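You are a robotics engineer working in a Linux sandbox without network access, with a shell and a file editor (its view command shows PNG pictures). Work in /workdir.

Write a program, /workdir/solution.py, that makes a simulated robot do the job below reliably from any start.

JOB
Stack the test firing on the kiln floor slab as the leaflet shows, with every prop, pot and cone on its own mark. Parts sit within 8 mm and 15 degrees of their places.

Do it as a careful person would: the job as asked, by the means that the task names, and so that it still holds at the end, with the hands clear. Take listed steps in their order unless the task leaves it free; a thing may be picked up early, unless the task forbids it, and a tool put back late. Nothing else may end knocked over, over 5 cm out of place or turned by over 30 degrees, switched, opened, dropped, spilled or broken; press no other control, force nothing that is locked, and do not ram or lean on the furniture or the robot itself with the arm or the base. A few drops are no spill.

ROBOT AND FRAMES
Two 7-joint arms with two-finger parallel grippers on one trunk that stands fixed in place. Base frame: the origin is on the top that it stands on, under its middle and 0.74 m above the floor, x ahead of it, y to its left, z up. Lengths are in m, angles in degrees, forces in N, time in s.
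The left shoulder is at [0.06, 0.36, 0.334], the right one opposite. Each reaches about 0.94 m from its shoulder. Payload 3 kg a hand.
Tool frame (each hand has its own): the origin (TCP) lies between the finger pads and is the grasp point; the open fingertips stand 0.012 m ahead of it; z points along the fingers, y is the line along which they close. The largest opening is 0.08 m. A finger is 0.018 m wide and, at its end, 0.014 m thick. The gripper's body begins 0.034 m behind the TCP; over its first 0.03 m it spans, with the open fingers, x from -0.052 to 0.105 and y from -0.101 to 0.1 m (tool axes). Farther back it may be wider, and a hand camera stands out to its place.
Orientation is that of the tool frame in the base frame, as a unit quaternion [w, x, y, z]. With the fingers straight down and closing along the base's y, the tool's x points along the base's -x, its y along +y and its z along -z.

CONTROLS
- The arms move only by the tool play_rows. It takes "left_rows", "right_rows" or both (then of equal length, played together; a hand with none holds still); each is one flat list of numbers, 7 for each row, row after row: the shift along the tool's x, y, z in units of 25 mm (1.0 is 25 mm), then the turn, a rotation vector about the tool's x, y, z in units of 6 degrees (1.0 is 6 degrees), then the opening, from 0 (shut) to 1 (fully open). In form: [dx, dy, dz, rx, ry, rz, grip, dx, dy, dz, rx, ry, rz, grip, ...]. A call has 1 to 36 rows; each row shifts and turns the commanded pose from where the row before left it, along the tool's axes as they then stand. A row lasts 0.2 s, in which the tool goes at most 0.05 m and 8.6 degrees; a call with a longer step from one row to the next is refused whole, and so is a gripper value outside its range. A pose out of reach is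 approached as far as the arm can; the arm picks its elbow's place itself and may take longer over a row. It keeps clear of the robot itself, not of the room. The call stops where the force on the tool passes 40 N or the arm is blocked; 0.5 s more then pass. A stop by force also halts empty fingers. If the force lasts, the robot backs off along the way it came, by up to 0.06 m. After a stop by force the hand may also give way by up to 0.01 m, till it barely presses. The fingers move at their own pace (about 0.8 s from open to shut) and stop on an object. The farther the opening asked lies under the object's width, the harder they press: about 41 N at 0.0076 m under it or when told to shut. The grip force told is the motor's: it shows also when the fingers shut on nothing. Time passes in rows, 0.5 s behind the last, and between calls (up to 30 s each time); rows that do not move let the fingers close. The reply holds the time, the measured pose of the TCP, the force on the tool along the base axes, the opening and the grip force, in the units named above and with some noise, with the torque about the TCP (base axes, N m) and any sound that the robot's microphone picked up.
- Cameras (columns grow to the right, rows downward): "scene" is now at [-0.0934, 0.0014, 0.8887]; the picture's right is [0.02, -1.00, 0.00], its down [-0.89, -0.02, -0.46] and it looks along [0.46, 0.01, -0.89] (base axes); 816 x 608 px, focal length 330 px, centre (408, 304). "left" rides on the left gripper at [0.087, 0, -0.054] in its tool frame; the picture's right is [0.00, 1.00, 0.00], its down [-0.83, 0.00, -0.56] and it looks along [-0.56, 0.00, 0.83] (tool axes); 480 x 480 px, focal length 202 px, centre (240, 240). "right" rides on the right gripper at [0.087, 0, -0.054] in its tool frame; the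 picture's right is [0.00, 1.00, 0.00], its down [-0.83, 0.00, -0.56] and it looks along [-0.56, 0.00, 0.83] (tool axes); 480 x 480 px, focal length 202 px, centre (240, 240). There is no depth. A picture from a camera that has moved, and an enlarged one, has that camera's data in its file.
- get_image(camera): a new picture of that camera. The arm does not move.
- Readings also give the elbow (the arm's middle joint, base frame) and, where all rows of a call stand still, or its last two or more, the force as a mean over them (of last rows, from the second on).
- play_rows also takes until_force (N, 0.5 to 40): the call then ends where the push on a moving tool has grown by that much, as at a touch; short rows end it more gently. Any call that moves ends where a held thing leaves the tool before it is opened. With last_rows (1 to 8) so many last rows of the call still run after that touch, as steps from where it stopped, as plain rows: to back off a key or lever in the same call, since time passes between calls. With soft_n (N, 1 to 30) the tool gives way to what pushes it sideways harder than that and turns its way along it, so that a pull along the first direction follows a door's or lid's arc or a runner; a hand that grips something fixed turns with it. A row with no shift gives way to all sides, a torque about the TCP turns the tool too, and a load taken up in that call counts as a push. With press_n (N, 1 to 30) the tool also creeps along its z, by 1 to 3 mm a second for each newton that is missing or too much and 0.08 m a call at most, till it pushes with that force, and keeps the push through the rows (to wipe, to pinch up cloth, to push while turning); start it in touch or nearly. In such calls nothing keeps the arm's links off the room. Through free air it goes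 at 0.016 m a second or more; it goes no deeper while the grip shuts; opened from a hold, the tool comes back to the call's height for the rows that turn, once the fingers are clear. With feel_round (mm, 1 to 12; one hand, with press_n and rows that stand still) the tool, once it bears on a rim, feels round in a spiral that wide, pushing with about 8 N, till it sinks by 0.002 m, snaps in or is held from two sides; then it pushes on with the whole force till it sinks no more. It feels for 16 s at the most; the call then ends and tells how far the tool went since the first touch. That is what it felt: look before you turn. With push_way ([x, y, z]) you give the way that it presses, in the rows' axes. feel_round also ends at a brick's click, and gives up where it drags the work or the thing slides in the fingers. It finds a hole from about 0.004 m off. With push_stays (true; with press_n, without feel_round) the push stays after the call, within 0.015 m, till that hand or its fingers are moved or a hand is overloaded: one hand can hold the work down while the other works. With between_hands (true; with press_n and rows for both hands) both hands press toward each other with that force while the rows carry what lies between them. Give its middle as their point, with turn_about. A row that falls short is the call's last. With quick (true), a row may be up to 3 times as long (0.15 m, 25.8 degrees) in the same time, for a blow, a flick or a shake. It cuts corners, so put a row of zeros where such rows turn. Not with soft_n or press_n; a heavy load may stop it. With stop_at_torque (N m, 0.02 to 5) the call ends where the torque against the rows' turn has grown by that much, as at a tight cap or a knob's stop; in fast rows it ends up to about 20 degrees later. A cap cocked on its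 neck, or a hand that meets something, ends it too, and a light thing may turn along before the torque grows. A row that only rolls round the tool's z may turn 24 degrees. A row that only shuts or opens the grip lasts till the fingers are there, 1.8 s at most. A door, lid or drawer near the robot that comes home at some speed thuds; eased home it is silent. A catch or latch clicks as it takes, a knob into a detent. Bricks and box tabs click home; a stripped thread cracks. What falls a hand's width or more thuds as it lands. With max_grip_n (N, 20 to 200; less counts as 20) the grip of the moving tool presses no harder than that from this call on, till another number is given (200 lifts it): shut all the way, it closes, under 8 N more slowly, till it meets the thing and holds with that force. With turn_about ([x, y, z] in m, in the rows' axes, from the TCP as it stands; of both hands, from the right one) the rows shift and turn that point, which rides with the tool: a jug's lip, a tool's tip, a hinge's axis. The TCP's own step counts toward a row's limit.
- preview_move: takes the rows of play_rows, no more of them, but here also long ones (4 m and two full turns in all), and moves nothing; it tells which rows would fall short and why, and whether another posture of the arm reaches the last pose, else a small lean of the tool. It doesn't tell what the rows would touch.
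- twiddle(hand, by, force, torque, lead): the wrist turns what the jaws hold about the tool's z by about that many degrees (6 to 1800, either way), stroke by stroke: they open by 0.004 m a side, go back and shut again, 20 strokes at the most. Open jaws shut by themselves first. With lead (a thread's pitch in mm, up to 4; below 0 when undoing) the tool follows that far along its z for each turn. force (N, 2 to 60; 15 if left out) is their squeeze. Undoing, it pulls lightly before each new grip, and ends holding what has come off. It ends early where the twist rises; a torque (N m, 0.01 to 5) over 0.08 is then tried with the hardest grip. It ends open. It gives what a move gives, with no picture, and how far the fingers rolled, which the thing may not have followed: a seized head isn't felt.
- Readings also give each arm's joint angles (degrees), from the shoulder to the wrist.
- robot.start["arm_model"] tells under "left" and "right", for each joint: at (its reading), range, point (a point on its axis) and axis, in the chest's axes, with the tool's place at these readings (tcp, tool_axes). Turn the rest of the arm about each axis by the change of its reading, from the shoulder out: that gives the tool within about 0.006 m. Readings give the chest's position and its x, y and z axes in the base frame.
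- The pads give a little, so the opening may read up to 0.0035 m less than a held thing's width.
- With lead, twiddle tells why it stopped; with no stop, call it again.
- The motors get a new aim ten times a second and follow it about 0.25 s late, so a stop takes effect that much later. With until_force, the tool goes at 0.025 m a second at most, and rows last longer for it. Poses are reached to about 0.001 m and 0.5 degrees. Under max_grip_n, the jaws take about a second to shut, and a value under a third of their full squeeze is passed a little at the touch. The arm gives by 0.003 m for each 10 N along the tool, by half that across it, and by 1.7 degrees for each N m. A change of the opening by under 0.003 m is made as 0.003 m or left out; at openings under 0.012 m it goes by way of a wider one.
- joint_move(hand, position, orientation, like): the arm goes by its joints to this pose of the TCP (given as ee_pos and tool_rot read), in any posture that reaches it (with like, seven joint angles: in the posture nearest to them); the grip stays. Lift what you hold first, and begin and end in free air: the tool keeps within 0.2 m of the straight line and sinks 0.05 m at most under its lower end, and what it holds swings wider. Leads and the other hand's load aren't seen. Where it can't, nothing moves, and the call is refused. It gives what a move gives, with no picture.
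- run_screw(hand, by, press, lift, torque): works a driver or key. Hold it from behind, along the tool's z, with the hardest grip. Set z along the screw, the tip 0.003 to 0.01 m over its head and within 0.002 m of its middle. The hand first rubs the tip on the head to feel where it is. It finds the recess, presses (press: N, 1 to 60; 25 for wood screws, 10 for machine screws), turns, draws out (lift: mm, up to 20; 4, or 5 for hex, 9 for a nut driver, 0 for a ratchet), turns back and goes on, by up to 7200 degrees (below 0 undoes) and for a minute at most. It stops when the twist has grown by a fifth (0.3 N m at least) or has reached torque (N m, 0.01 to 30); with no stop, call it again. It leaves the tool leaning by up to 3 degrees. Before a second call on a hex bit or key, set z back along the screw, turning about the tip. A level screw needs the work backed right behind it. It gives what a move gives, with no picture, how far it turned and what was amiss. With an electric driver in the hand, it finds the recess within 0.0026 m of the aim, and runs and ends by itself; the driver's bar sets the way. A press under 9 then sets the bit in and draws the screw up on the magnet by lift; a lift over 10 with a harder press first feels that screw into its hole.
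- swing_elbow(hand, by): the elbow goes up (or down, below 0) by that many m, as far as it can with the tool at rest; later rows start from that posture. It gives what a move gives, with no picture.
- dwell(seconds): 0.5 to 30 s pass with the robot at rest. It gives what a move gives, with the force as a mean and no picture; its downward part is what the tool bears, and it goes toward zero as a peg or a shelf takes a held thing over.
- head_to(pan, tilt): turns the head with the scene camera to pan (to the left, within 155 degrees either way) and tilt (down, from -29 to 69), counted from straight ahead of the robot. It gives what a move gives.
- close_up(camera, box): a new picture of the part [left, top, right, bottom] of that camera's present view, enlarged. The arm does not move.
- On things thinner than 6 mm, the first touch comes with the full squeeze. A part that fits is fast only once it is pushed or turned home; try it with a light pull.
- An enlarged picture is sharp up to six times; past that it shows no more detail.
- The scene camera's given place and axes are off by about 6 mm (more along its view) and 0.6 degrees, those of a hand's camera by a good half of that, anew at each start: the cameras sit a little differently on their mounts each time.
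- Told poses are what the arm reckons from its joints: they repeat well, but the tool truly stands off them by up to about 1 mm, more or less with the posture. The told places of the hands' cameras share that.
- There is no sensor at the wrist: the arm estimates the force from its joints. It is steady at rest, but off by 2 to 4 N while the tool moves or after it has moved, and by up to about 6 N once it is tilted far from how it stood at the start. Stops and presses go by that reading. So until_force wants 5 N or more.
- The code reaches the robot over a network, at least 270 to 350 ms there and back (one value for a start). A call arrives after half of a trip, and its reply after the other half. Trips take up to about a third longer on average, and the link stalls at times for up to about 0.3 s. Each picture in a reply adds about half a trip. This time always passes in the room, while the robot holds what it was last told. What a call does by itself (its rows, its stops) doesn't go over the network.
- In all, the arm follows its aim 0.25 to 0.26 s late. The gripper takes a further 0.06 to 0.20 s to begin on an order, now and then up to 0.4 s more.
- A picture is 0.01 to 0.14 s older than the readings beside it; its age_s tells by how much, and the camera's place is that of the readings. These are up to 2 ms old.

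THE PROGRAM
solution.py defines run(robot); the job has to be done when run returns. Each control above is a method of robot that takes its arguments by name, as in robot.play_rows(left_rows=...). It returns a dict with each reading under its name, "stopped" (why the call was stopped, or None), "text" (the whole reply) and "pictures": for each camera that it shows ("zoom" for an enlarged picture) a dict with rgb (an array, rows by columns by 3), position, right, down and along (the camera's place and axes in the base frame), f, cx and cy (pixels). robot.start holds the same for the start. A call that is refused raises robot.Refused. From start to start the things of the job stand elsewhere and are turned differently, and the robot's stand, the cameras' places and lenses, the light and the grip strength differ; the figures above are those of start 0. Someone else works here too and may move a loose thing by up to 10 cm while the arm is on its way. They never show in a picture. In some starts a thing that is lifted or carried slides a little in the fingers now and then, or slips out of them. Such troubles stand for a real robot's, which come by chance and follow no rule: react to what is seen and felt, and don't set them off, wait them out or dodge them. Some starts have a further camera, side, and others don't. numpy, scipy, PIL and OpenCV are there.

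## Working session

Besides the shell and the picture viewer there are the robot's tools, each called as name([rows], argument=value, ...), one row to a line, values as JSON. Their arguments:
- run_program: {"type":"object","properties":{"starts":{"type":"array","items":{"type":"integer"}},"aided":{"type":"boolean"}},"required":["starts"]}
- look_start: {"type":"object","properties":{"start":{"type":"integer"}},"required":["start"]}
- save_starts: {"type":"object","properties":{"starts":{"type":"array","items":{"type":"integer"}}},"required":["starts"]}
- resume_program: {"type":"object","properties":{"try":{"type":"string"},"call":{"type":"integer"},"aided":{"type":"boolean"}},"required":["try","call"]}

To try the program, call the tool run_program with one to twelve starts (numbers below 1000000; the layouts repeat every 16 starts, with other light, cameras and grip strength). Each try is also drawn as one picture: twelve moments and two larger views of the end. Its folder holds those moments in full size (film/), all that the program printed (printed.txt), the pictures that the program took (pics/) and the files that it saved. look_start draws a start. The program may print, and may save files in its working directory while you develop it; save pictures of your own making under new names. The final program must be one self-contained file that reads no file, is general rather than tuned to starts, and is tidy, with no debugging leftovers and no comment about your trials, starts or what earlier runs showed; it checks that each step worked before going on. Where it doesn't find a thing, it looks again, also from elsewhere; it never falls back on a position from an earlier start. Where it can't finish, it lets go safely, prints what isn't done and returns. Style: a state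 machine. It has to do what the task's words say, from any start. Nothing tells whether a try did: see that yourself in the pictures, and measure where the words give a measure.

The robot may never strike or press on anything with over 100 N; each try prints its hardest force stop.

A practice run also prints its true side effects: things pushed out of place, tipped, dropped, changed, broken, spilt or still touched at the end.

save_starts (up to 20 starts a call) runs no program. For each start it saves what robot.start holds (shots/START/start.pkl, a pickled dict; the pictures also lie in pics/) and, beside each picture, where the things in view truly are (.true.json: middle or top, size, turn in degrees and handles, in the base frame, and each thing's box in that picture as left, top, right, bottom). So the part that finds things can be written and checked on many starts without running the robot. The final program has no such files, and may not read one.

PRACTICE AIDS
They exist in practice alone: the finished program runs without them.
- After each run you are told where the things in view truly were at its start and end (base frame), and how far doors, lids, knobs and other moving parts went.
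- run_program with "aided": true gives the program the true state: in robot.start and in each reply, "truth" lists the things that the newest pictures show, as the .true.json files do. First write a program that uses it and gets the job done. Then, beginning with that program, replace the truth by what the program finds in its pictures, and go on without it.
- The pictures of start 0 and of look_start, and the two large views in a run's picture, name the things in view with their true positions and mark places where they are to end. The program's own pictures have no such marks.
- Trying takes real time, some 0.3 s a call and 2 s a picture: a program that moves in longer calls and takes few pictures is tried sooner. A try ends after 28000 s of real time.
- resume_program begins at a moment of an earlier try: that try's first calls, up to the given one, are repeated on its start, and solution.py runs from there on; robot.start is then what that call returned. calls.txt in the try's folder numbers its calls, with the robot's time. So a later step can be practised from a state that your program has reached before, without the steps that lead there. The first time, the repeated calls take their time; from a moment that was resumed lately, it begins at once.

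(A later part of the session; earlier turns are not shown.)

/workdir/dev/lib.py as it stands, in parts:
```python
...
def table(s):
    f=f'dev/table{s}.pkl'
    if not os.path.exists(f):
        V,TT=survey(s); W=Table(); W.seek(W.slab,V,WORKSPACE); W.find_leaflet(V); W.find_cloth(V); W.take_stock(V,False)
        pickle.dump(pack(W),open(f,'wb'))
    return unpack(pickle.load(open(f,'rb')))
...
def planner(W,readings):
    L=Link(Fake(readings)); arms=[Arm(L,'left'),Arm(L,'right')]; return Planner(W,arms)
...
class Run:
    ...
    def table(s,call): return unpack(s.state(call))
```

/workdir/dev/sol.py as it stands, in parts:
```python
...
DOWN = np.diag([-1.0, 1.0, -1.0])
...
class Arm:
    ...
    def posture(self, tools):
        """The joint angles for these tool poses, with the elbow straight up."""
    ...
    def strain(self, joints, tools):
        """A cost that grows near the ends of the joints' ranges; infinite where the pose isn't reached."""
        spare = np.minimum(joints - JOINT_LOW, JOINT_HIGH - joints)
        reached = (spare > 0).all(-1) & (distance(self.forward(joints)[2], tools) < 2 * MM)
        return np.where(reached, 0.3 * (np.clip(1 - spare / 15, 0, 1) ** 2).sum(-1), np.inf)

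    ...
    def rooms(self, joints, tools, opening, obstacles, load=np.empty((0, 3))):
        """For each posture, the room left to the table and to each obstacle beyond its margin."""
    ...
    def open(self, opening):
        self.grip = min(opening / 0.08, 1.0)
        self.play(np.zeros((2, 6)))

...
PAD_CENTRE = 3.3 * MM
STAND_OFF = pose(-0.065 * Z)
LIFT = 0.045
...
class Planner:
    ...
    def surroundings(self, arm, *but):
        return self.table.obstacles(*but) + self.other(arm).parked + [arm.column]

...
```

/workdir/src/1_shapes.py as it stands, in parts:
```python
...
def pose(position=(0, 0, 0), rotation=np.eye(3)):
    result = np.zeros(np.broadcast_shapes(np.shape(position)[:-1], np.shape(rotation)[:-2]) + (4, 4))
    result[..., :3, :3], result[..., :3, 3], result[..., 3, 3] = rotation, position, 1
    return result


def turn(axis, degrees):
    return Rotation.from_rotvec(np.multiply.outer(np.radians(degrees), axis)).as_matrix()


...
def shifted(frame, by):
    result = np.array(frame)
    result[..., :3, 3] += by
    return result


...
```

```bash
cd /workdir && cat src/6_job.py src/7_dev.py
```

```text
# ---------------------------------------------------------------- the job

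# Where the left hand surveys from; the right hand's places are mirrored. Each further search takes the next pair.
STATIONS = [(PARKING, (0.535, 0.15, 0.42)), ((0.4, 0.38, 0.4), (0.37, 0.05, 0.38)), ((0.66, 0.36, 0.37), (0.65, 0.08, 0.36))]
EMPTY = 2 * MM
MOST_SETBACKS = 14
MOST_SEARCHES = 2 * len(STATIONS)
MOST_STEPS = 400


class State(Enum):
    RISE = auto()
    SURVEY = auto()
    CALIBRATE = auto()
    TAKE_STOCK = auto()
    CHOOSE = auto()
    APPROACH = auto()
    GRASP = auto()
    CARRY = auto()
    SET_DOWN = auto()
    CHECK = auto()
    INSPECT = auto()
    RECOVER = auto()
    FINISH = auto()
    DONE = auto()


class Job:
    """The state machine. Each state is the method of its name, which returns the next state."""

    def __init__(self, robot):
        link = Link(robot)
        self.arms = [Arm(link, "left"), Arm(link, "right")]
        self.table = Table()
        self.planner = Planner(self.table, self.arms)
        self.views = []
        self.calibrated = False
        self.transfer = None
        self.origin = None      # where the thing in the hand was taken from; None while the hands are empty
        self.unfound, self.redone = [], []
        self.searches = self.setbacks = 0

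    def run(self):
        state, steps = State.RISE, 0
        while state is not State.DONE:
            steps += 1
            if steps > MOST_STEPS or self.setbacks > MOST_SETBACKS:
                state = State.FINISH
            enter(self, state)  #D
            try:
                state = getattr(self, state.name.lower())()
            except Setback as setback:
                print(f"Setback: {setback}")
                note("SETBACK", setback)  #D
                self.setbacks += 1
                state = State.RECOVER

    # ---- states

    def rise(self):
        """Lifts the hands above anything that may stand on the table."""
        for arm in self.arms:
            arm.move(shifted(arm.tool, (PARKING[2] - arm.tool[2, 3]) * Z), 0.025)
        return State.SURVEY

    def survey(self):
        """Takes views of the whole table, and finds in them what the arms must keep clear of."""
        self.views = []
        for arm in sorted(self.arms, key=lambda arm: arm.tool[2, 3]):
            for station in STATIONS[self.searches % len(STATIONS)][::-1]:
                self.travel(arm, arm.station(station))
                self.views.append(arm.overview())
        if self.calibrated:
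            return State.TAKE_STOCK
        if self.table.seek(self.table.slab, self.views, WORKSPACE) and self.table.find_leaflet(self.views):
            return State.CALIBRATE
        self.searches += 1
        return State.SURVEY if self.searches < MOST_SEARCHES else State.FINISH

    def calibrate(self):
        """Finds how each hand's camera sits, from near and far views of the slab's rings."""
        table, slab = self.table, self.table.slab
        for arm in self.arms:
            views = []
            for yaw, pitch in ((-70, 0), (0, 20), (70, 0)):
                self.travel(arm, self.planner.vantage(arm, slab.pose, yaw, pitch, 0.235))
                views.append(arm.look(padded(slab.skin, 0.012)))
            frame = calibrate(views + [view for view in self.views if view.camera is arm.camera], slab.pose)
            if frame is None:
                raise Setback(f"the {arm.name} camera's views of the slab disagree")
            slab.put(frame)
        self.views = [view.renewed() for view in self.views]
        table.find_leaflet(self.views)
        table.find_cloth(self.views)
        self.calibrated = True
        return State.TAKE_STOCK

    def take_stock(self):
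        """Finds the parts; while one is missing, it is looked for from the other stations."""
        self.table.take_stock(self.views, everywhere=self.searches > 0)
        self.views, self.unfound = [], self.table.missing()
        self.searches = self.searches + 1 if self.unfound else 0
        return State.SURVEY if self.searches % len(STATIONS) else State.CHOOSE

    def choose(self):
        """Plans the next transfer for the first of the leaflet's steps that is still open."""
        table = self.table
        if not table.open_marks():
            return State.INSPECT
        if any(thing not in self.unfound for thing in table.missing()):
            return State.SURVEY
        mark = table.open_marks()[0]
        if table.slab.pose is None or not table.spares(mark):
            return State.SURVEY if self.searches < MOST_SEARCHES else State.FINISH
        self.transfer = self.planner.next_transfer(mark)
        note("transfer", self.transfer)  #D
        if self.transfer is None:
            raise Setback(f"no way was found to bring the {NAMES[mark.kind]} to its mark")
        return State.APPROACH

    def approach(self):
        """Brings the open hand over the thing, and checks that all is as planned."""
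        table, (arm, thing, grip, grasp) = self.table, self.transfer[:4]
        planned = thing.pose
        arm.open(grip.opening)
        self.travel(arm, planned @ grasp @ STAND_OFF)
        if not self.look_over(arm, thing):
            return State.SURVEY
        usable = np.isfinite(self.planner.costs(arm, thing, (thing.pose @ grasp)[None], grip.opening)[0])
        moved = length(apply(planned, thing.shape.skin) - thing.skin).max()
        return State.GRASP if usable and moved < 0.012 and table.missing() == self.unfound else State.CHOOSE

    def grasp(self):
        """Takes the thing, lifts it, and measures how it sits in the fingers."""
        arm, thing, grip, grasp = self.transfer[:4]
        hover = thing.pose @ grasp @ STAND_OFF
        if not arm.is_at(hover):
            arm.move(hover)
        if not arm.glide(thing.pose @ grasp, 5 * MM, until_force=10):
            arm.glide(hover)
            raise Setback(f"the hand met something on its way to the {NAMES[thing.kind]}")
        arm.shut(200 if thing is self.table.shelf else 20)
        note("width", arm.width / MM, grip.width / MM)  #D
        if abs(arm.width + 1.5 * MM - grip.width) > min(7 * MM, 0.4 * grip.width):
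            self.let_go()
            raise Setback(f"the fingers did not close on the {NAMES[thing.kind]}")
        self.origin = thing.pose
        arm.move(shifted(arm.tool, LIFT * Z), 0.01)
        self.measure_held()
        return State.CARRY

    def carry(self):
        """Brings the thing over its goal, or over a free spot if it can't be left there as it is held."""
        way = self.planner.delivery(self.transfer, self.origin)
        note("delivery", way)  #D
        if way is None:
            raise Setback(f"no way was found to put the {NAMES[self.transfer.thing.kind]} down")
        self.transfer = way
        self.travel(way.arm, shifted(way.goal @ way.grasp, LIFT * Z), way.thing)
        return State.SET_DOWN

    def set_down(self):
        """Lowers the thing by sight and by touch, and lets go once it is seen to be down."""
        arm, thing, mark = self.transfer.arm, self.transfer.thing, self.transfer.mark
        sunk = max(-mark.rise, 0) if mark else 0
        self.measure_held()
        self.measure_goal()
        for nudge in (0, 0, 1.5, -1.5, 3, -3) if sunk else (0, 0, 0):
            if not self.planner.releases(self.transfer, self.transfer.goal[None]):
                arm.move(shifted(arm.tool, LIFT * Z))
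                self.measure_held()
                return State.CARRY
            arm.glide(self.release_pose(sunk + 5 * MM), 5 * MM, until_force=8)
            self.measure_held()
            if sunk:
                self.measure_goal()
                arm.glide(self.release_pose(sunk + 2.5 * MM, nudge * MM))
            arm.glide(self.release_pose(0.3 * MM, nudge * MM), 1.5 * MM, until_force=6)
            self.measure_held()
            off = (thing.pose - self.transfer.goal)[:3, 3]
            note("down", off / MM, arm.link.readings[arm.name + "_wrist_force"])  #D
            if length(off[:2]) < 4 * MM and off[2] < 2.5 * MM + sunk / 5:
                self.let_go()
                thing.put(self.transfer.goal)
                return State.CHECK
        raise Setback(f"the {NAMES[thing.kind]} did not go down on its place")

    def check(self):
        """Measures where the thing has ended; if that is not well within its mark, it is placed once more."""
        arm, thing, mark = self.transfer.arm, self.transfer.thing, self.transfer.mark
        if not self.look_over(arm, thing):
            return State.INSPECT
        if thing in self.table.seated() and mark and not thing.sits_at(self.table.goal(mark), 4 * MM) and thing not in self.redone:
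            self.redone.append(thing)
            better = self.planner.plan(thing, mark, detours=0)
            if better:
                self.transfer = better
                return State.APPROACH
        return State.CHOOSE

    def inspect(self):
        """Looks at the stack from two sides. What stands under the shelf may be too shaded to be made out."""
        table, seated = self.table, self.table.seated()
        if seated:
            arm, middle = self.transfer.arm if self.transfer else self.arms[0], shifted(table.slab.pose, 0.06 * Z)
            views = []
            for yaw in (-130, 130):
                self.travel(arm, self.planner.vantage(arm, middle, yaw, -30, 0.25))
                views.append(arm.look(padded(np.vstack([thing.skin for thing in seated]), 0.01)))
            for thing in table.review(seated, views):
                last, sheltered = thing.pose, table.shelf in seated and thing not in table.riders(table.shelf)
                if not table.track(thing, views) and sheltered:
                    thing.put(last)
        return State.SURVEY if table.open_marks() else State.FINISH

    def recover(self):
        """Frees the hands, if possible by putting the held thing back, and then has everything looked at again."""
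        if self.origin is not None:
            arm, thing = self.transfer[:2]
            arm.play(np.zeros((5, 6)))
            if arm.width > EMPTY and self.transfer.goal is not self.origin:
                self.transfer = self.transfer._replace(goal=self.origin, mark=None)
                arm.move(shifted(arm.tool, LIFT * Z))
                self.measure_held()
                return State.CARRY
            thing.put(None)
            self.abandon()
        return State.INSPECT

    def finish(self):
        """Clears the hands away and tells what, if anything, is left undone."""
        try:
            if self.origin is not None:
                self.abandon()
            for arm in sorted(self.arms, key=lambda arm: arm.tool[2, 3]):
                self.travel(arm, arm.station(PARKING))
        except Setback as setback:
            print(f"The hands could not be cleared away: {setback}")
        undone = ", ".join(NAMES[mark.kind] for mark in self.table.open_marks())
        print(f"Not done; not on their marks: {undone}." if undone else "The test firing is stacked.")
        return State.DONE

    # ---- what the states share

    def travel(self, arm, target, held=None):
        """Takes an arm to a pose by a clear way, once the other one is parked."""
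        other = self.planner.other(arm)
        for mover, goal, load in ((other, other.station(PARKING), None), (arm, target, held)):
            if not mover.is_at(goal):
                route = self.planner.route(mover, goal, load)
                if not mover.is_at(route.start):
                    mover.move(route.start, 0.025)
                for joints in route.joints:
                    mover.swing_to(joints)
                mover.move(mover.tool if mover.is_at(goal) else goal, 0.025)

    def look_over(self, arm, thing):
        """Measures a thing from close by and checks what stands around it; tells whether it was found."""
        table, wide = self.table, arm.look(padded(thing.skin, 0.13))
        found = table.track(thing, [arm.look(padded(thing.skin, 0.012)), wide])
        for other in table.review(table.loose(thing), [wide], within=0.25):
            table.track(other, [arm.look(padded(other.skin, 0.012)), wide])
        return found

    def release_pose(self, above, ahead=0.0):
        return shifted(self.transfer.goal @ self.transfer.grasp, above * Z) @ pose(ahead * X)

    def measure_held(self):
        """Finds the held thing's pose in the hand, where it may have slid."""
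        arm, thing, _, grasp = self.transfer[:4]
        if arm.width < EMPTY:
            raise Setback(f"the {NAMES[thing.kind]} slipped out of the fingers")
        thing.put(arm.tool @ inverse(grasp))
        if not self.table.follow(thing, arm.look(padded(thing.skin, 0.01))):
            raise Setback(f"the {NAMES[thing.kind]} is not seen in the hand")
        self.transfer = self.transfer._replace(grasp=inverse(thing.pose) @ arm.tool)

    def measure_goal(self):
        """Finds the mark again from where the hand now stands."""
        table, (arm, thing, _, _, goal, mark) = self.table, self.transfer[:6]
        if mark:
            support = table.support(mark)
            if not table.realign(support, arm.look(padded(support.skin, 8 * MM))):
                raise Setback(f"the {NAMES[support.kind]} is no longer where it was")
            fresh = table.goal(mark)
            self.transfer = self.transfer._replace(goal=pose(fresh[:3, 3], goal[:3, :3]) if thing.shape.round else fresh)

    def let_go(self):
        arm = self.transfer.arm
        arm.open(max(self.transfer.grip.opening, arm.width + 4 * MM))
        self.origin = None
        arm.move(arm.tool @ STAND_OFF, 0.01)

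    def abandon(self):
        """Lowers what the hand still holds till it rests on something, and leaves it there."""
        arm = self.transfer.arm
        if arm.width > EMPTY:
            arm.glide(shifted(arm.tool, (0.014 - arm.tool[2, 3]) * Z), 3 * MM, until_force=7)
            self.let_go()
        self.origin = None


def run(robot):
    Job(robot).run()


import time as _time, pickle as _pickle
_DEV = {"job": None, "log": None, "truth": {}, "calls": 0, "pics": 0, "echo": False}
_KEY = {'slab': 'slab', 'prop': 'prop', 'shelf': 'shelf', 'green': 'green', 'blue': 'blue', 'red': 'red', 'yellow brush': 'yellow', 'holder': 'holder', 'pink': 'pink', 'white': 'white', 'teal': 'teal'}


def _fmt(a):
    if isinstance(a, Sighting):
        return f"<{_fmt(a.pose)} e{a.edges:.2f} c{a.colour:.2f} s{a.seen:.2f}>"
    if isinstance(a, Transfer):
        return f"<{a.arm.name} {a.thing.kind} cost {a.cost:.1f} pitch {a.pitch} at {_fmt(a.grip.point / MM)} open {a.grip.opening / MM:.0f} goal {_fmt(a.goal)} {'MARK' if a.mark else 'spot'}>"
    if isinstance(a, np.ndarray) and a.shape == (4, 4):
        t = angle(a[:3, 2], Z)
        return f"({a[0, 3] / MM:.1f} {a[1, 3] / MM:.1f} {a[2, 3] / MM:.1f} yaw{heading(a[:3, 0]):.0f} tilt{t:.1f}" + (f"@{heading(a[:3, 2]):.0f})" if t > 3 else ")")
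    if isinstance(a, (np.ndarray, list)):
        return "[" + " ".join(f"{x:.1f}" for x in np.ravel(a)) + "]"
    if isinstance(a, (float, np.floating)):
        return f"{a:.2f}"
    return str(a)


def note(*a):
    line = f"{_DEV['job'] and round(_DEV['job'].arms[0].link.readings['t'])} c{_DEV['calls']} p{_DEV['pics']} " + " ".join(map(_fmt, a))
    if _DEV["echo"]:
        print(line)
    elif _DEV["job"]:
        _DEV["log"] = _DEV["log"] or open("log.txt", "w")
        print(line, file=_DEV["log"], flush=True)


def enter(job, state):
    _DEV["job"] = job
    note("==", state.name)
    if job.arms[0].link.readings["t"] > 1400 or job.setbacks > 6:
        job.setbacks = 99
    if state.name in ("CHOOSE", "RECOVER", "TAKE_STOCK", "CARRY"):
        t = job.table
        _DEV.setdefault("states", []).append(dict(call=_DEV["calls"], state=state.name, poses=[(x.kind, x.pose) for x in (t.slab, *t.parts, *t.boards)],
            fixed=[o and (o.solid.corners, o.skin, o.margin) for o in (t.leaflet, t.cloth, t.battens)], home=t.shelf_home,
            cams=[dict(vars(a.camera)) for a in job.arms], readings={k: v for k, v in job.arms[0].link.readings.items() if k not in ("pictures",)}))
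        _pickle.dump(_DEV["states"], open("states.pkl", "wb"))


def error(thing, frame):
    if frame is None or not _DEV["truth"]:
        return ""
    c = [t for t in _DEV["truth"] if next((v for k, v in _KEY.items() if k in t["name"]), None) == thing.kind]
    if not c:
        return "ERR ?"
    t = min(c, key=lambda t: length(frame[:3, 3] - t["centre"]))
    return f"ERR{_fmt((frame[:3, 3] - t['centre']) / MM)} tilt {t.get('tilt', 0)}"


_call = Link.call


def _logged(self, control, **arguments):
    _DEV["calls"] += 1
    reply = _call(self, control, **arguments)
    if control == "close_up":
        _DEV["pics"] += 1
        _DEV.setdefault("widths", {})[_DEV["pics"]] = self.readings[arguments["camera"] + "_width"]
    if reply.get("truth"):
        names = {t["name"] for t in reply["truth"]}
        _DEV["truth"] = list(reply["truth"]) + [t for t in _DEV["truth"] if t["name"] not in names or "prop" in t["name"]][:60]
    return reply


Link.call = _logged
```

```bash
cd /workdir && ls dev runs; cat dev/lib.py dev/edit.py dev/t9.py dev/t10.py dev/t12.py dev/show.py
```

```text
dev:
all0.jpg
all1.jpg
base.py
cal.pkl
edit.py
lib.py
m.jpg
m2.jpg
mont.py
obs.pkl
plot.py
show.py
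sol.py
t1.py
t10.py
t11.py
t12.py
t13.py
t14.py
t15.py
t2.py
t3.py
t4.py
t5.py
t6.py
t7.py
t8.py
t9.py
table0.pkl
table1.pkl
table10.pkl
table13.pkl
table14.pkl
table4.pkl
table5.pkl
table6.pkl
table7.pkl
table9.pkl

runs:
002_start9
003_start9
004_start9
006_start2
007_start0
007_start1
007_start10
007_start13
007_start14
007_start4
007_start5
007_start6
007_start7
007_start9
008_start19
008_start3
008_start35
008_start51
009_start8
010_start3
011_start10
011_start19
011_start3
011_start9
012_start9
import pickle,time,sys,glob,os
from sol import *
import sol
from sol import _fmt as fmt, _DEV as DEV
from PIL import Image
np.set_printoptions(suppress=True,precision=2,linewidth=200)
KEY={'slab':'slab','prop':'prop','shelf':'shelf','green':'green','blue':'blue','red':'red','yellow brush':'yellow','holder':'holder','pink':'pink','white':'white','teal':'teal','board':'board','leaflet':'leaflet'}
def truths(T):
    out=[]
    for t in T:
        for k,v in KEY.items():
            if k in t['name']:
                if not any(o[0]==v and length(o[1][:3,3]-t['centre'])<0.005 for o in out):
                    out.append((v,pose(t['centre'],turn(Z,t['yaw']-90)),t.get('tilt',0)))
                break
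    return out
def draw(view,items,scale=1,blockers=()):
    im=cv2.resize(np.clip(view.picture['rgb'],0,255).astype(np.uint8),None,fx=scale,fy=scale,interpolation=cv2.INTER_CUBIC)
    for shape,T in items:
        rows,P,n=view.trace(shape,T); ok=view.shows(P,blockers)
        for u in (view.project(P[ok])+.5)*scale-.5: cv2.circle(im,(int(u[0]*16),int(u[1]*16)),14,(255,0,255),-1,cv2.LINE_AA,4)
    return im
def sheet(ims,cols,out='dev/m.jpg',size=None):
    if size: ims=[cv2.resize(i,(size,size),interpolation=cv2.INTER_AREA) for i in ims]
    ims=list(ims)+[ims[0]*0]*(-len(ims)%cols)
    Image.fromarray(np.vstack([np.hstack(ims[i:i+cols]) for i in range(0,len(ims),cols)])).save(out,quality=90)
def cal_cam(pics,slabT,verbose=False):
    cam=Camera()
    cam.offset=np.median([(told_pose(p)@inverse(CAMERA_ON_TOOL))[:3,3]-t for p,t in pics],axis=0)
    T=calibrate([View(p,cam,0.08) for p,t in pics],slabT); e=0
    if verbose: print(cam.mount[:3,3]*1000,np.degrees(Rotation.from_matrix(cam.mount[:3,:3]).as_rotvec()),(T-slabT)[:3,3]*1000,e*1000,cam.white)
    return cam

def survey(s,cal=True):
    D=pickle.load(open(f'runs/007_start{s}/data.pkl','rb'))
    TT=truths(D['truth']); slab=[t for t in TT if t[0]=='slab'][0][1]
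    cams={h:cal_cam([(p,t[0]) for hh,p,t in D['cal'] if hh==h]+[({**p,'rgb':even(p['rgb'])},t[0]) for hh,p,t in D['survey'] if hh==h and cal!=2],slab) if cal else Camera() for h in ('left','right')}
    V=[]
    for h,p,t in sorted(D['survey'],key=lambda x:-x[2][0][1]):
        r=p['rgb']; V.append(View({**p,'rgb':even(r)},cams[h],0.08))
    return V,TT

def even(r):
    r=r.astype(np.float32)+1; L=np.log(r).mean(2)
    d=[L[:480,479]-L[:480,480],L[480:,479]-L[480:,480],L[479,:480]-L[480,:480],L[479,480:]-L[480,480:]]
    w=np.array([1/(np.percentile(x,80)-np.percentile(x,20)+1e-3) for x in d])**2
    A=np.array([[-1,1,0,0],[0,0,-1,1],[-1,0,1,0],[0,-1,0,1.]])
    g=np.exp(np.linalg.lstsq(A*w[:,None],np.array([np.median(x) for x in d])*w,rcond=1e-9)[0])
    return r*np.kron(g.reshape(2,2),np.ones((480,480)))[...,None].astype(np.float32)
def pack(t):
    return dict(poses=[(x.kind, x.pose) for x in (t.slab, *t.parts, *t.boards)],fixed=[o and (o.solid.corners, o.skin, o.margin) for o in (t.leaflet, t.cloth, t.battens)], home=t.shelf_home)
def unpack(d):
    W=Table()
    for t,(k,T) in zip([W.slab,*W.parts],d['poses']): t.put(T)
    W.boards=[Thing(k,T) for k,T in d['poses'][13:]]
    W.leaflet,W.cloth,W.battens=[o and Obstacle(Solid(o[0]),o[1],o[2]) for o in d['fixed']]; W.shelf_home=d['home']
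    return W
def table(s):
    f=f'dev/table{s}.pkl'
    if not os.path.exists(f):
        V,TT=survey(s); W=Table(); W.seek(W.slab,V,WORKSPACE); W.find_leaflet(V); W.find_cloth(V); W.take_stock(V,False)
        pickle.dump(pack(W),open(f,'wb'))
    return unpack(pickle.load(open(f,'rb')))
class Fake:
    def __init__(s,start): s.start=start
def planner(W,readings):
    L=Link(Fake(readings)); arms=[Arm(L,'left'),Arm(L,'right')]; return Planner(W,arms)
def teleport(arm,T):
    R=arm.link.readings; *v,w=Rotation.from_matrix(T[:3,:3]).as_quat()
    R[arm.name+'_ee_pos']=T[:3,3].copy(); R[arm.name+'_tool_rot']=[w,*v]; R[arm.name+'_joint angles']=arm.posture(T)
def crop(v,sh,T,n=60):
    im=draw(v,[(sh,T)],2); u=np.clip(v.project(T[:3,3]),n,v.size-n).astype(int)*2
    return im[u[1]-2*n:u[1]+2*n,u[0]-2*n:u[0]+2*n]

import json
class Run:
    def __init__(s,d):
        s.d=f'runs/{d}'; s.states=pickle.load(open(s.d+'/states.pkl','rb')); s.log=open(s.d+'/log.txt').read().splitlines()
    def pic(s,n):
        f=sorted(glob.glob(f'{s.d}/pics/*_zoom.png'),key=lambda f:int(f.split('/')[-1][:-9]))[n-1]; p=json.load(open(f[:-3]+'json')); p['rgb']=np.array(Image.open(f).convert('RGB')); return p
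    def state(s,call): return [x for x in s.states if x['call']<=call][-1]
    def view(s,n,hand,width):
        c=Camera(); vars(c).update(s.states[-1]['cams'][hand=='right']); return View(s.pic(n),c,width)
    def table(s,call): return unpack(s.state(call))
def sub(f,a,b):
    import glob
    f=glob.glob(f'/workdir/src/{f}*.py')[0] if len(str(f))==1 else f
    s=open(f).read(); assert s.count(a)==1,(f,a,s.count(a)); open(f,'w').write(s.replace(a,b))
from lib import *
for s in map(int,sys.argv[1:]):
    W=table(s); P=planner(W,pickle.load(open(f'shots/{s}/start.pkl','rb')))
    for a in P.arms: teleport(a,a.station(PARKING))
    print('start',s)
    for k in range(30):
        if not W.open_marks(): break
        t=time.time(); m=W.open_marks()[0]; w=P.next_transfer(m); t1=time.time()-t
        if w is None: print('  NO PLAN',m.kind,round(t1,1)); W.spares(m)[0].put(W.goal(m)); continue
        teleport(P.other(w.arm),P.other(w.arm).station(PARKING)); w.arm.link.readings[w.arm.name+'_width']=w.grip.opening
        try:
            r1=P.route(w.arm,w.thing.pose@w.grasp@STAND_OFF)
            w.thing.put(shifted(w.thing.pose,LIFT*Z)); teleport(w.arm,w.thing.pose@w.grasp)
            r2=P.route(w.arm,shifted(w.goal@w.grasp,LIFT*Z),w.thing); rr=f'{r1.start[2,3]:.2f} {r2.start[2,3]:.2f}'
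        except Setback as e: rr='NOROUTE'
        print('  ',fmt(w),rr,round(t1,1),round(time.time()-t-t1,1))
        w.thing.put(w.goal); teleport(w.arm,w.goal@w.grasp@STAND_OFF)
from lib import *
for s,k in ((1,'green'),(7,'yellow'),(10,'yellow')):
    W=table(s); P=planner(W,pickle.load(open(f'shots/{s}/start.pkl','rb'))); a=P.arms[0]
    th=[p for p in W.parts if p.kind==k][0]; print(s,fmt(th.pose))
    yaw=heading(th.pose[:3,3]-a.shoulder) if s!=7 else 0
    for pitch in (0,15,30,38,45,52,60):
        T=pose(th.pose[:3,3]+[0,0,.003],turn(Z,yaw)@DOWN@turn(Y,pitch))
        out=[]
        for F in (T,T@STAND_OFF,shifted(T,2*LIFT*Z)):
            q=a.posture(F); out.append(f'{np.round(q[[1,3,4,5]]).astype(int)} {distance(a.chain(q)[2],F)*1000:.0f}')
        r=a.rooms(a.posture(T)[None],T[None],.044,P.surroundings(a,th))[0]
        print('  ',pitch,*out,[(i-len(r),round(x*1000)) for i,x in enumerate(r) if x<.012])
print([ (j['range']) for j in [{'range':r} for r in P.arms[0].link.readings['arm_model']['left']['range']]])
from lib import *
for s in map(int,sys.argv[1:]):
    W=table(s); V,_=survey(s); W.find_cloth(V); pickle.dump(pack(W),open(f'dev/table{s}.pkl','wb'))
from lib import *
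ims=[]
for a in sys.argv[1:]:
    if '_' in a: R=Run(a); continue
    im=R.pic(int(a))['rgb'].copy(); cv2.putText(im,a,(5,20),0,.7,(255,0,255),2); ims.append(im)
sheet(ims,min(len(ims),4),size=480 if len(ims)<5 else 400)
```

```bash
cd /workdir && sed -i 's/a.chain/a.forward/' dev/t10.py && python3 dev/t10.py && python3 dev/plot.py 1 10 && cat dev/plot.py
```

```text
1 (277.3 315.4 23.5 yaw-0 tilt0.0)
   0 [ 19 154   0   7] 176 [-18 187   0  11] 0 [-30 188   0  22] 0 [(-8, -6), (-7, 6), (-1, 4)]
   15 [  8 175   0  13] 0 [-10 175   0  31] 0 [-21 178   0  39] 0 [(-23, 11), (-8, -8), (-7, 6), (-1, -19)]
   30 [ 11 165   0  34] 0 [  1 162   0  47] 0 [-11 168   0  53] 0 [(-23, 10), (-8, -8), (-7, 7)]
   38 [ 15 160   0  43] 0 [  8 154   0  56] 0 [ -5 162   0  61] 0 [(-23, 10), (-8, -9), (-7, 7)]
   45 [ 19 155   0  52] 0 [ 14 148   0  63] 0 [  0 157   0  67] 0 [(-23, 10), (-8, -9), (-7, 5)]
   52 [ 23 150   0  60] 0 [ 20 142   0  70] 0 [  6 153   0  73] 0 [(-23, 11), (-8, -10), (-7, 2)]
   60 [ 28 144   0  68] 0 [ 27 135   0  78] 0 [ 12 148   0  81] 0 [(-23, 2), (-20, 3), (-15, -1), (-8, -10), (-7, -1)]
7 (309.4 301.8 16.9 yaw1 tilt92.7@-177)
   0 [ 23 147   0   9] 176 [-10 181   0   9] 0 [-19 182   0  17] 0 [(-23, 6), (-8, -15)]
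   15 [ 12 169  15  15] 0 [ -4 169   6  30] 0 [-13 172   5  36] 0 [(-23, 5), (-8, -15), (-1, 3)]
   30 [ 15 159  10  36] 0 [  6 156   6  48] 0 [ -5 162   6  52] 0 [(-23, 4), (-8, 5)]
   38 [ 19 154   9  46] 0 [ 12 149   6  57] 0 [  1 156   7  61] 0 [(-23, 3), (-8, 9)]
   45 [ 22 149   8  54] 0 [ 18 142   6  64] 0 [  6 152   7  68] 0 [(-23, 4), (-20, 5), (-7, 10)]
   52 [ 26 144   8  62] 0 [ 24 136   6  72] 0 [ 11 147   7  74] 0 [(-23, 4), (-20, -4), (-18, 7), (-17, 7), (-7, 8)]
   60 [ 31 138   8  71] 0 [ 31 129   6  80] 0 [ 16 142   7  82] 0 [(-23, -5), (-20, -5), (-18, 0), (-17, -4), (-7, 6)]
10 (230.2 348.0 21.0 yaw-0 tilt0.0)
   0 [ 16 162   0   1] 176 [-32 197   0  15] 0 [-54 199   0  35] 0 [(-23, 10), (-8, -18), (-1, -48)]
   15 [  6 183   0   6] 0 [-18 184   0  30] 0 [-34 187   0  42] 0 [(-23, 9), (-8, -18), (-1, -54)]
   30 [  9 173   0  28] 0 [ -5 171   0  44] 0 [-19 177   0  53] 0 [(-23, 8), (-8, -18), (-7, 10), (-1, -13)]
   38 [ 12 168   0  38] 0 [  3 164   0  52] 0 [-12 171   0  59] 0 [(-23, 8), (-8, -18), (-7, 8), (-1, 7)]
   45 [ 16 163   0  46] 0 [  9 158   0  58] 0 [ -6 167   0  65] 0 [(-23, 8), (-8, -18), (-7, 5)]
   52 [ 20 158   0  54] 0 [ 15 151   0  65] 0 [  0 162   0  70] 0 [(-23, 8), (-20, 7), (-8, -18), (-7, 3)]
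   60 [ 25 153   0  62] 0 [ 23 145   0  73] 0 [  6 157   0  77] 0 [(-23, -1), (-20, -1), (-8, -15), (-7, -1)]
[[-164.0, 164.0], [-99.0, 99.0], [-164.0, 164.0], [6.0, 174.0], [-164.0, 164.0], [-33.0, 179.0], [-209.0, 119.0]]
from lib import *
def plot(W,extra=(),px=700):
    im=np.full((int(.9*px),int(1.4*px),3),255,np.uint8)
    uv=lambda p:np.c_[(.7-p[:,1])*px,(.85-p[:,0])*px].astype(np.int32)
    def poly(P,c,f=False):
        h=cv2.convexHull(uv(P)); (cv2.fillConvexPoly(im,h,c) if f else cv2.polylines(im,[h],True,c,1,cv2.LINE_AA))
    C=dict(slab=(150,150,150),shelf=(90,90,90),holder=(0,0,0),board=(200,170,100),prop=(140,100,50),blue=(0,0,255),green=(0,160,0),red=(255,0,0),yellow=(220,200,0),teal=(0,160,160),pink=(255,120,160),white=(180,180,255))
    for t in W.things(): poly(t.solid.corners,C[t.kind],t.shape.round)
    for o in (W.leaflet,W.cloth):
        if o: poly(o.solid.corners,(255,128,0))
    for s in (1,-1): poly(circle(np.array([.06,.36*s,0]),.085)[:,:3],(0,0,0))
    for P in extra: poly(P,(255,0,255))
    return im
if __name__=='__main__':
    sheet([plot(table(int(s))) for s in sys.argv[1:]],2)
```

View /workdir/dev/m.jpg

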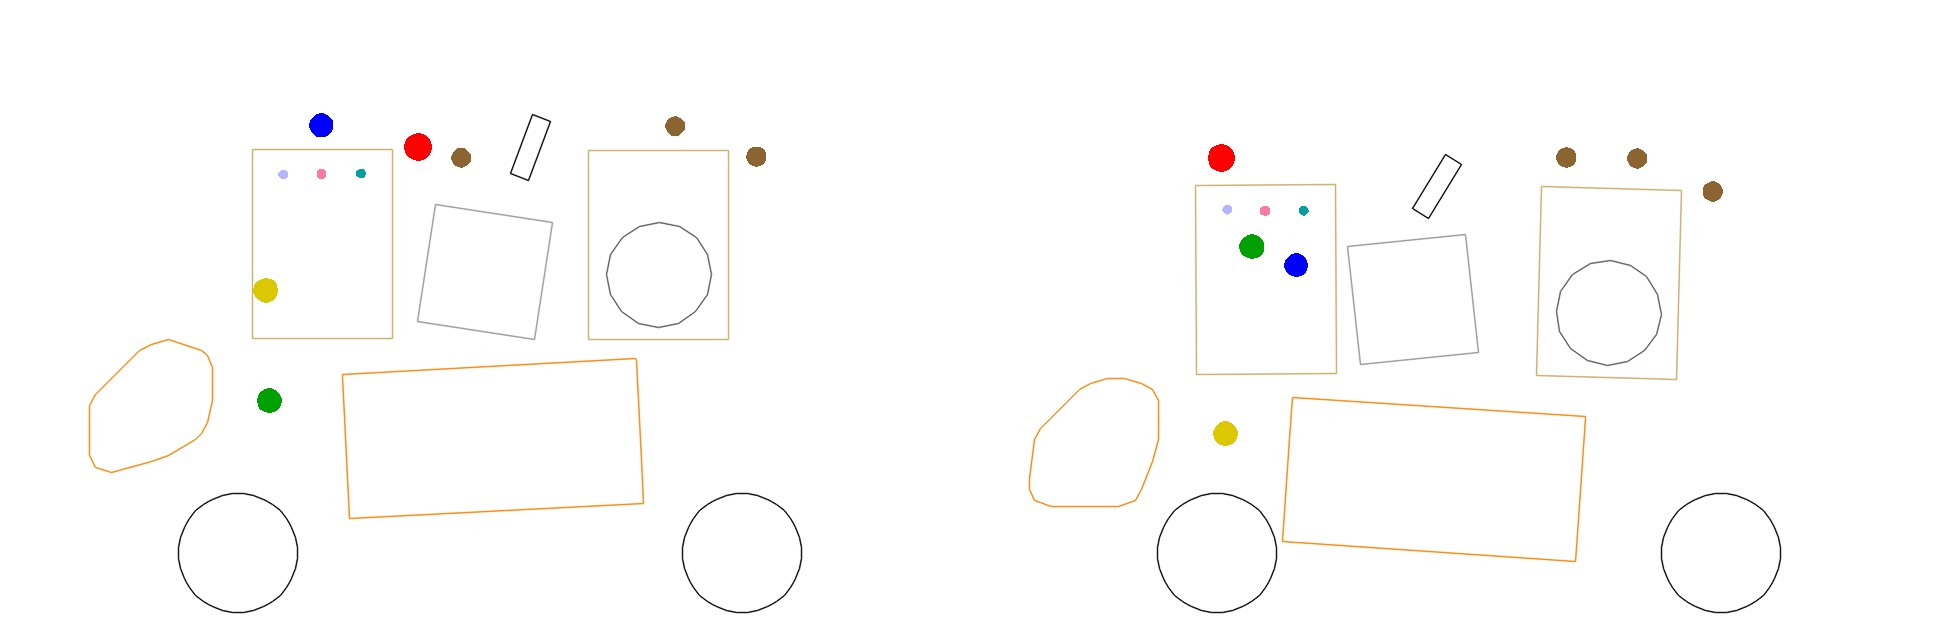

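```bash
cd /workdir && cat > dev/t10.py <<'E'
from lib import *
for s,k in ((1,'green'),(10,'yellow')):
    W=table(s); P=planner(W,pickle.load(open(f'shots/{s}/start.pkl','rb')))
    th=[p for p in W.parts if p.kind==k][0]; print(s,fmt(th.pose))
    for a in P.arms:
      for pitch in (-45,-30,-15,0,15,30,38,45,52):
        line=[]
        for yaw in range(-180,180,5):
            T=pose(th.pose[:3,3]+[0,0,.002],turn(Z,yaw)@DOWN@turn(Y,pitch))@pose(-PAD_CENTRE*Z)
            st=[a.strain(a.posture(F),F) for F in (T,T@STAND_OFF,shifted(T,2*LIFT*Z))]
            if not np.isfinite(st[0]+st[1]): continue
            r=a.rooms(a.posture(T)[None],T[None],.044,P.surroundings(a,th))[0]
            if r.min()>-.012: line.append(f"{yaw}:{r.min()*1000:.0f}({r.argmin()-len(r)}){'' if np.isfinite(st[2]) else 'L'}")
        print('  ',a.name,pitch,*line)
E
python3 dev/t10.py
```

```text
1 (277.3 315.4 23.5 yaw-0 tilt0.0)
   left -45 -130:-10(-7) 165:-11(-8) 170:-10(-20)
   left -30 -180:-5(-15)L -175:-6(-7)L -170:-7(-7)L -165:-7(-7)L -160:-5(-7)L -155:-4(-7)L -150:-1(-7)L -145:3(-7)L 160:-11(-8)L 165:-10(-8)L 170:-6(-8)L 175:-5(-8)L
   left -15
   left 0
   left 15
   left 30 -20:-11(-8)L -15:-10(-8)L -10:-6(-8)L -5:-5(-8)L 0:-4(-8)L 5:-6(-7)L 10:-7(-7)L 15:-7(-7)L 20:-5(-7)L 25:-4(-7)L 30:-1(-7)L 35:3(-7)L
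   left 38 -20:-11(-8) -15:-11(-8) -10:-6(-8) -5:-4(-8) 0:-5(-7) 5:-9(-7) 10:-11(-7) 15:-10(-7) 20:-10(-7) 25:-8(-7) 30:-6(-7) 35:-6(-7) 40:-5(-7)L 45:-1(-7)L 50:4(-7)L 55:7(-7)L 60:7(-7)L
   left 45 -20:-12(-8) -15:-11(-8) -10:-7(-8) -5:-4(-8) 0:-7(-7) 5:-12(-7) 50:-10(-7) 55:-6(-7)L 60:-7(-7)L 65:-10(-7)L
   left 52 -15:-12(-8) -10:-8(-8) -5:-4(-7) 0:-10(-7)
   right -45 165:-11(-8) 170:-10(-20)
   right -30 -180:-5(-15) -175:-6(-7) -170:-7(-7) 160:-11(-8) 165:-10(-8) 170:-6(-8) 175:-5(-8)
   right -15 -180:-5(-8) -175:-5(-8) -170:-5(-8) -165:-5(-8) -160:-6(-8) -155:-6(-8) -150:-7(-8) -145:-9(-8) -140:-10(-8) -135:-12(-8) 155:-11(-8) 160:-8(-8) 165:-8(-8) 170:-6(-8) 175:-5(-8)
   right 0
   right 15 -25:-11(-8) -20:-8(-8) -15:-8(-8) -10:-6(-8) -5:-5(-8) 0:-5(-8) 5:-5(-8) 10:-5(-8) 15:-5(-8) 20:-6(-8) 25:-6(-8) 30:-7(-8) 35:-9(-8) 40:-10(-8) 45:-12(-8)
   right 30 -20:-11(-8) -15:-10(-8) -10:-6(-8) -5:-5(-8) 0:-4(-8) 5:-6(-7) 10:-7(-7)
   right 38 -20:-11(-8) -15:-11(-8) -10:-6(-8) -5:-4(-8) 0:-5(-7)
   right 45 -20:-12(-8) -15:-11(-8) -10:-7(-8) -5:-4(-8)
   right 52 -15:-12(-8) -10:-8(-8)
10 (230.2 348.0 21.0 yaw-0 tilt0.0)
   left -45 -165:-10(-20) -160:-12(-20)L -155:-11(-20)L -150:-9(-23)L -145:-9(-23)L -140:-9(-23)L -135:-9(-23)L -130:-9(-23)L
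   left -30
   left -15
   left 0
   left 15
   left 30
   left 38
   left 45 5:-5(-8) 10:-2(-7) 15:-3(-7) 20:-3(-7)L 25:-3(-7)L 30:-4(-7)L 35:-6(-7)L 40:-6(-7)L 45:-6(-7)L 50:-5(-7)L
   left 52 0:-10(-8) 5:-3(-7) 10:-5(-7) 15:-6(-7) 20:-7(-7) 25:-9(-7) 30:-11(-7)
   right -45
   right -30
   right -15
   right 0
   right 15
   right 30
   right 38
   right 45
   right 52
```

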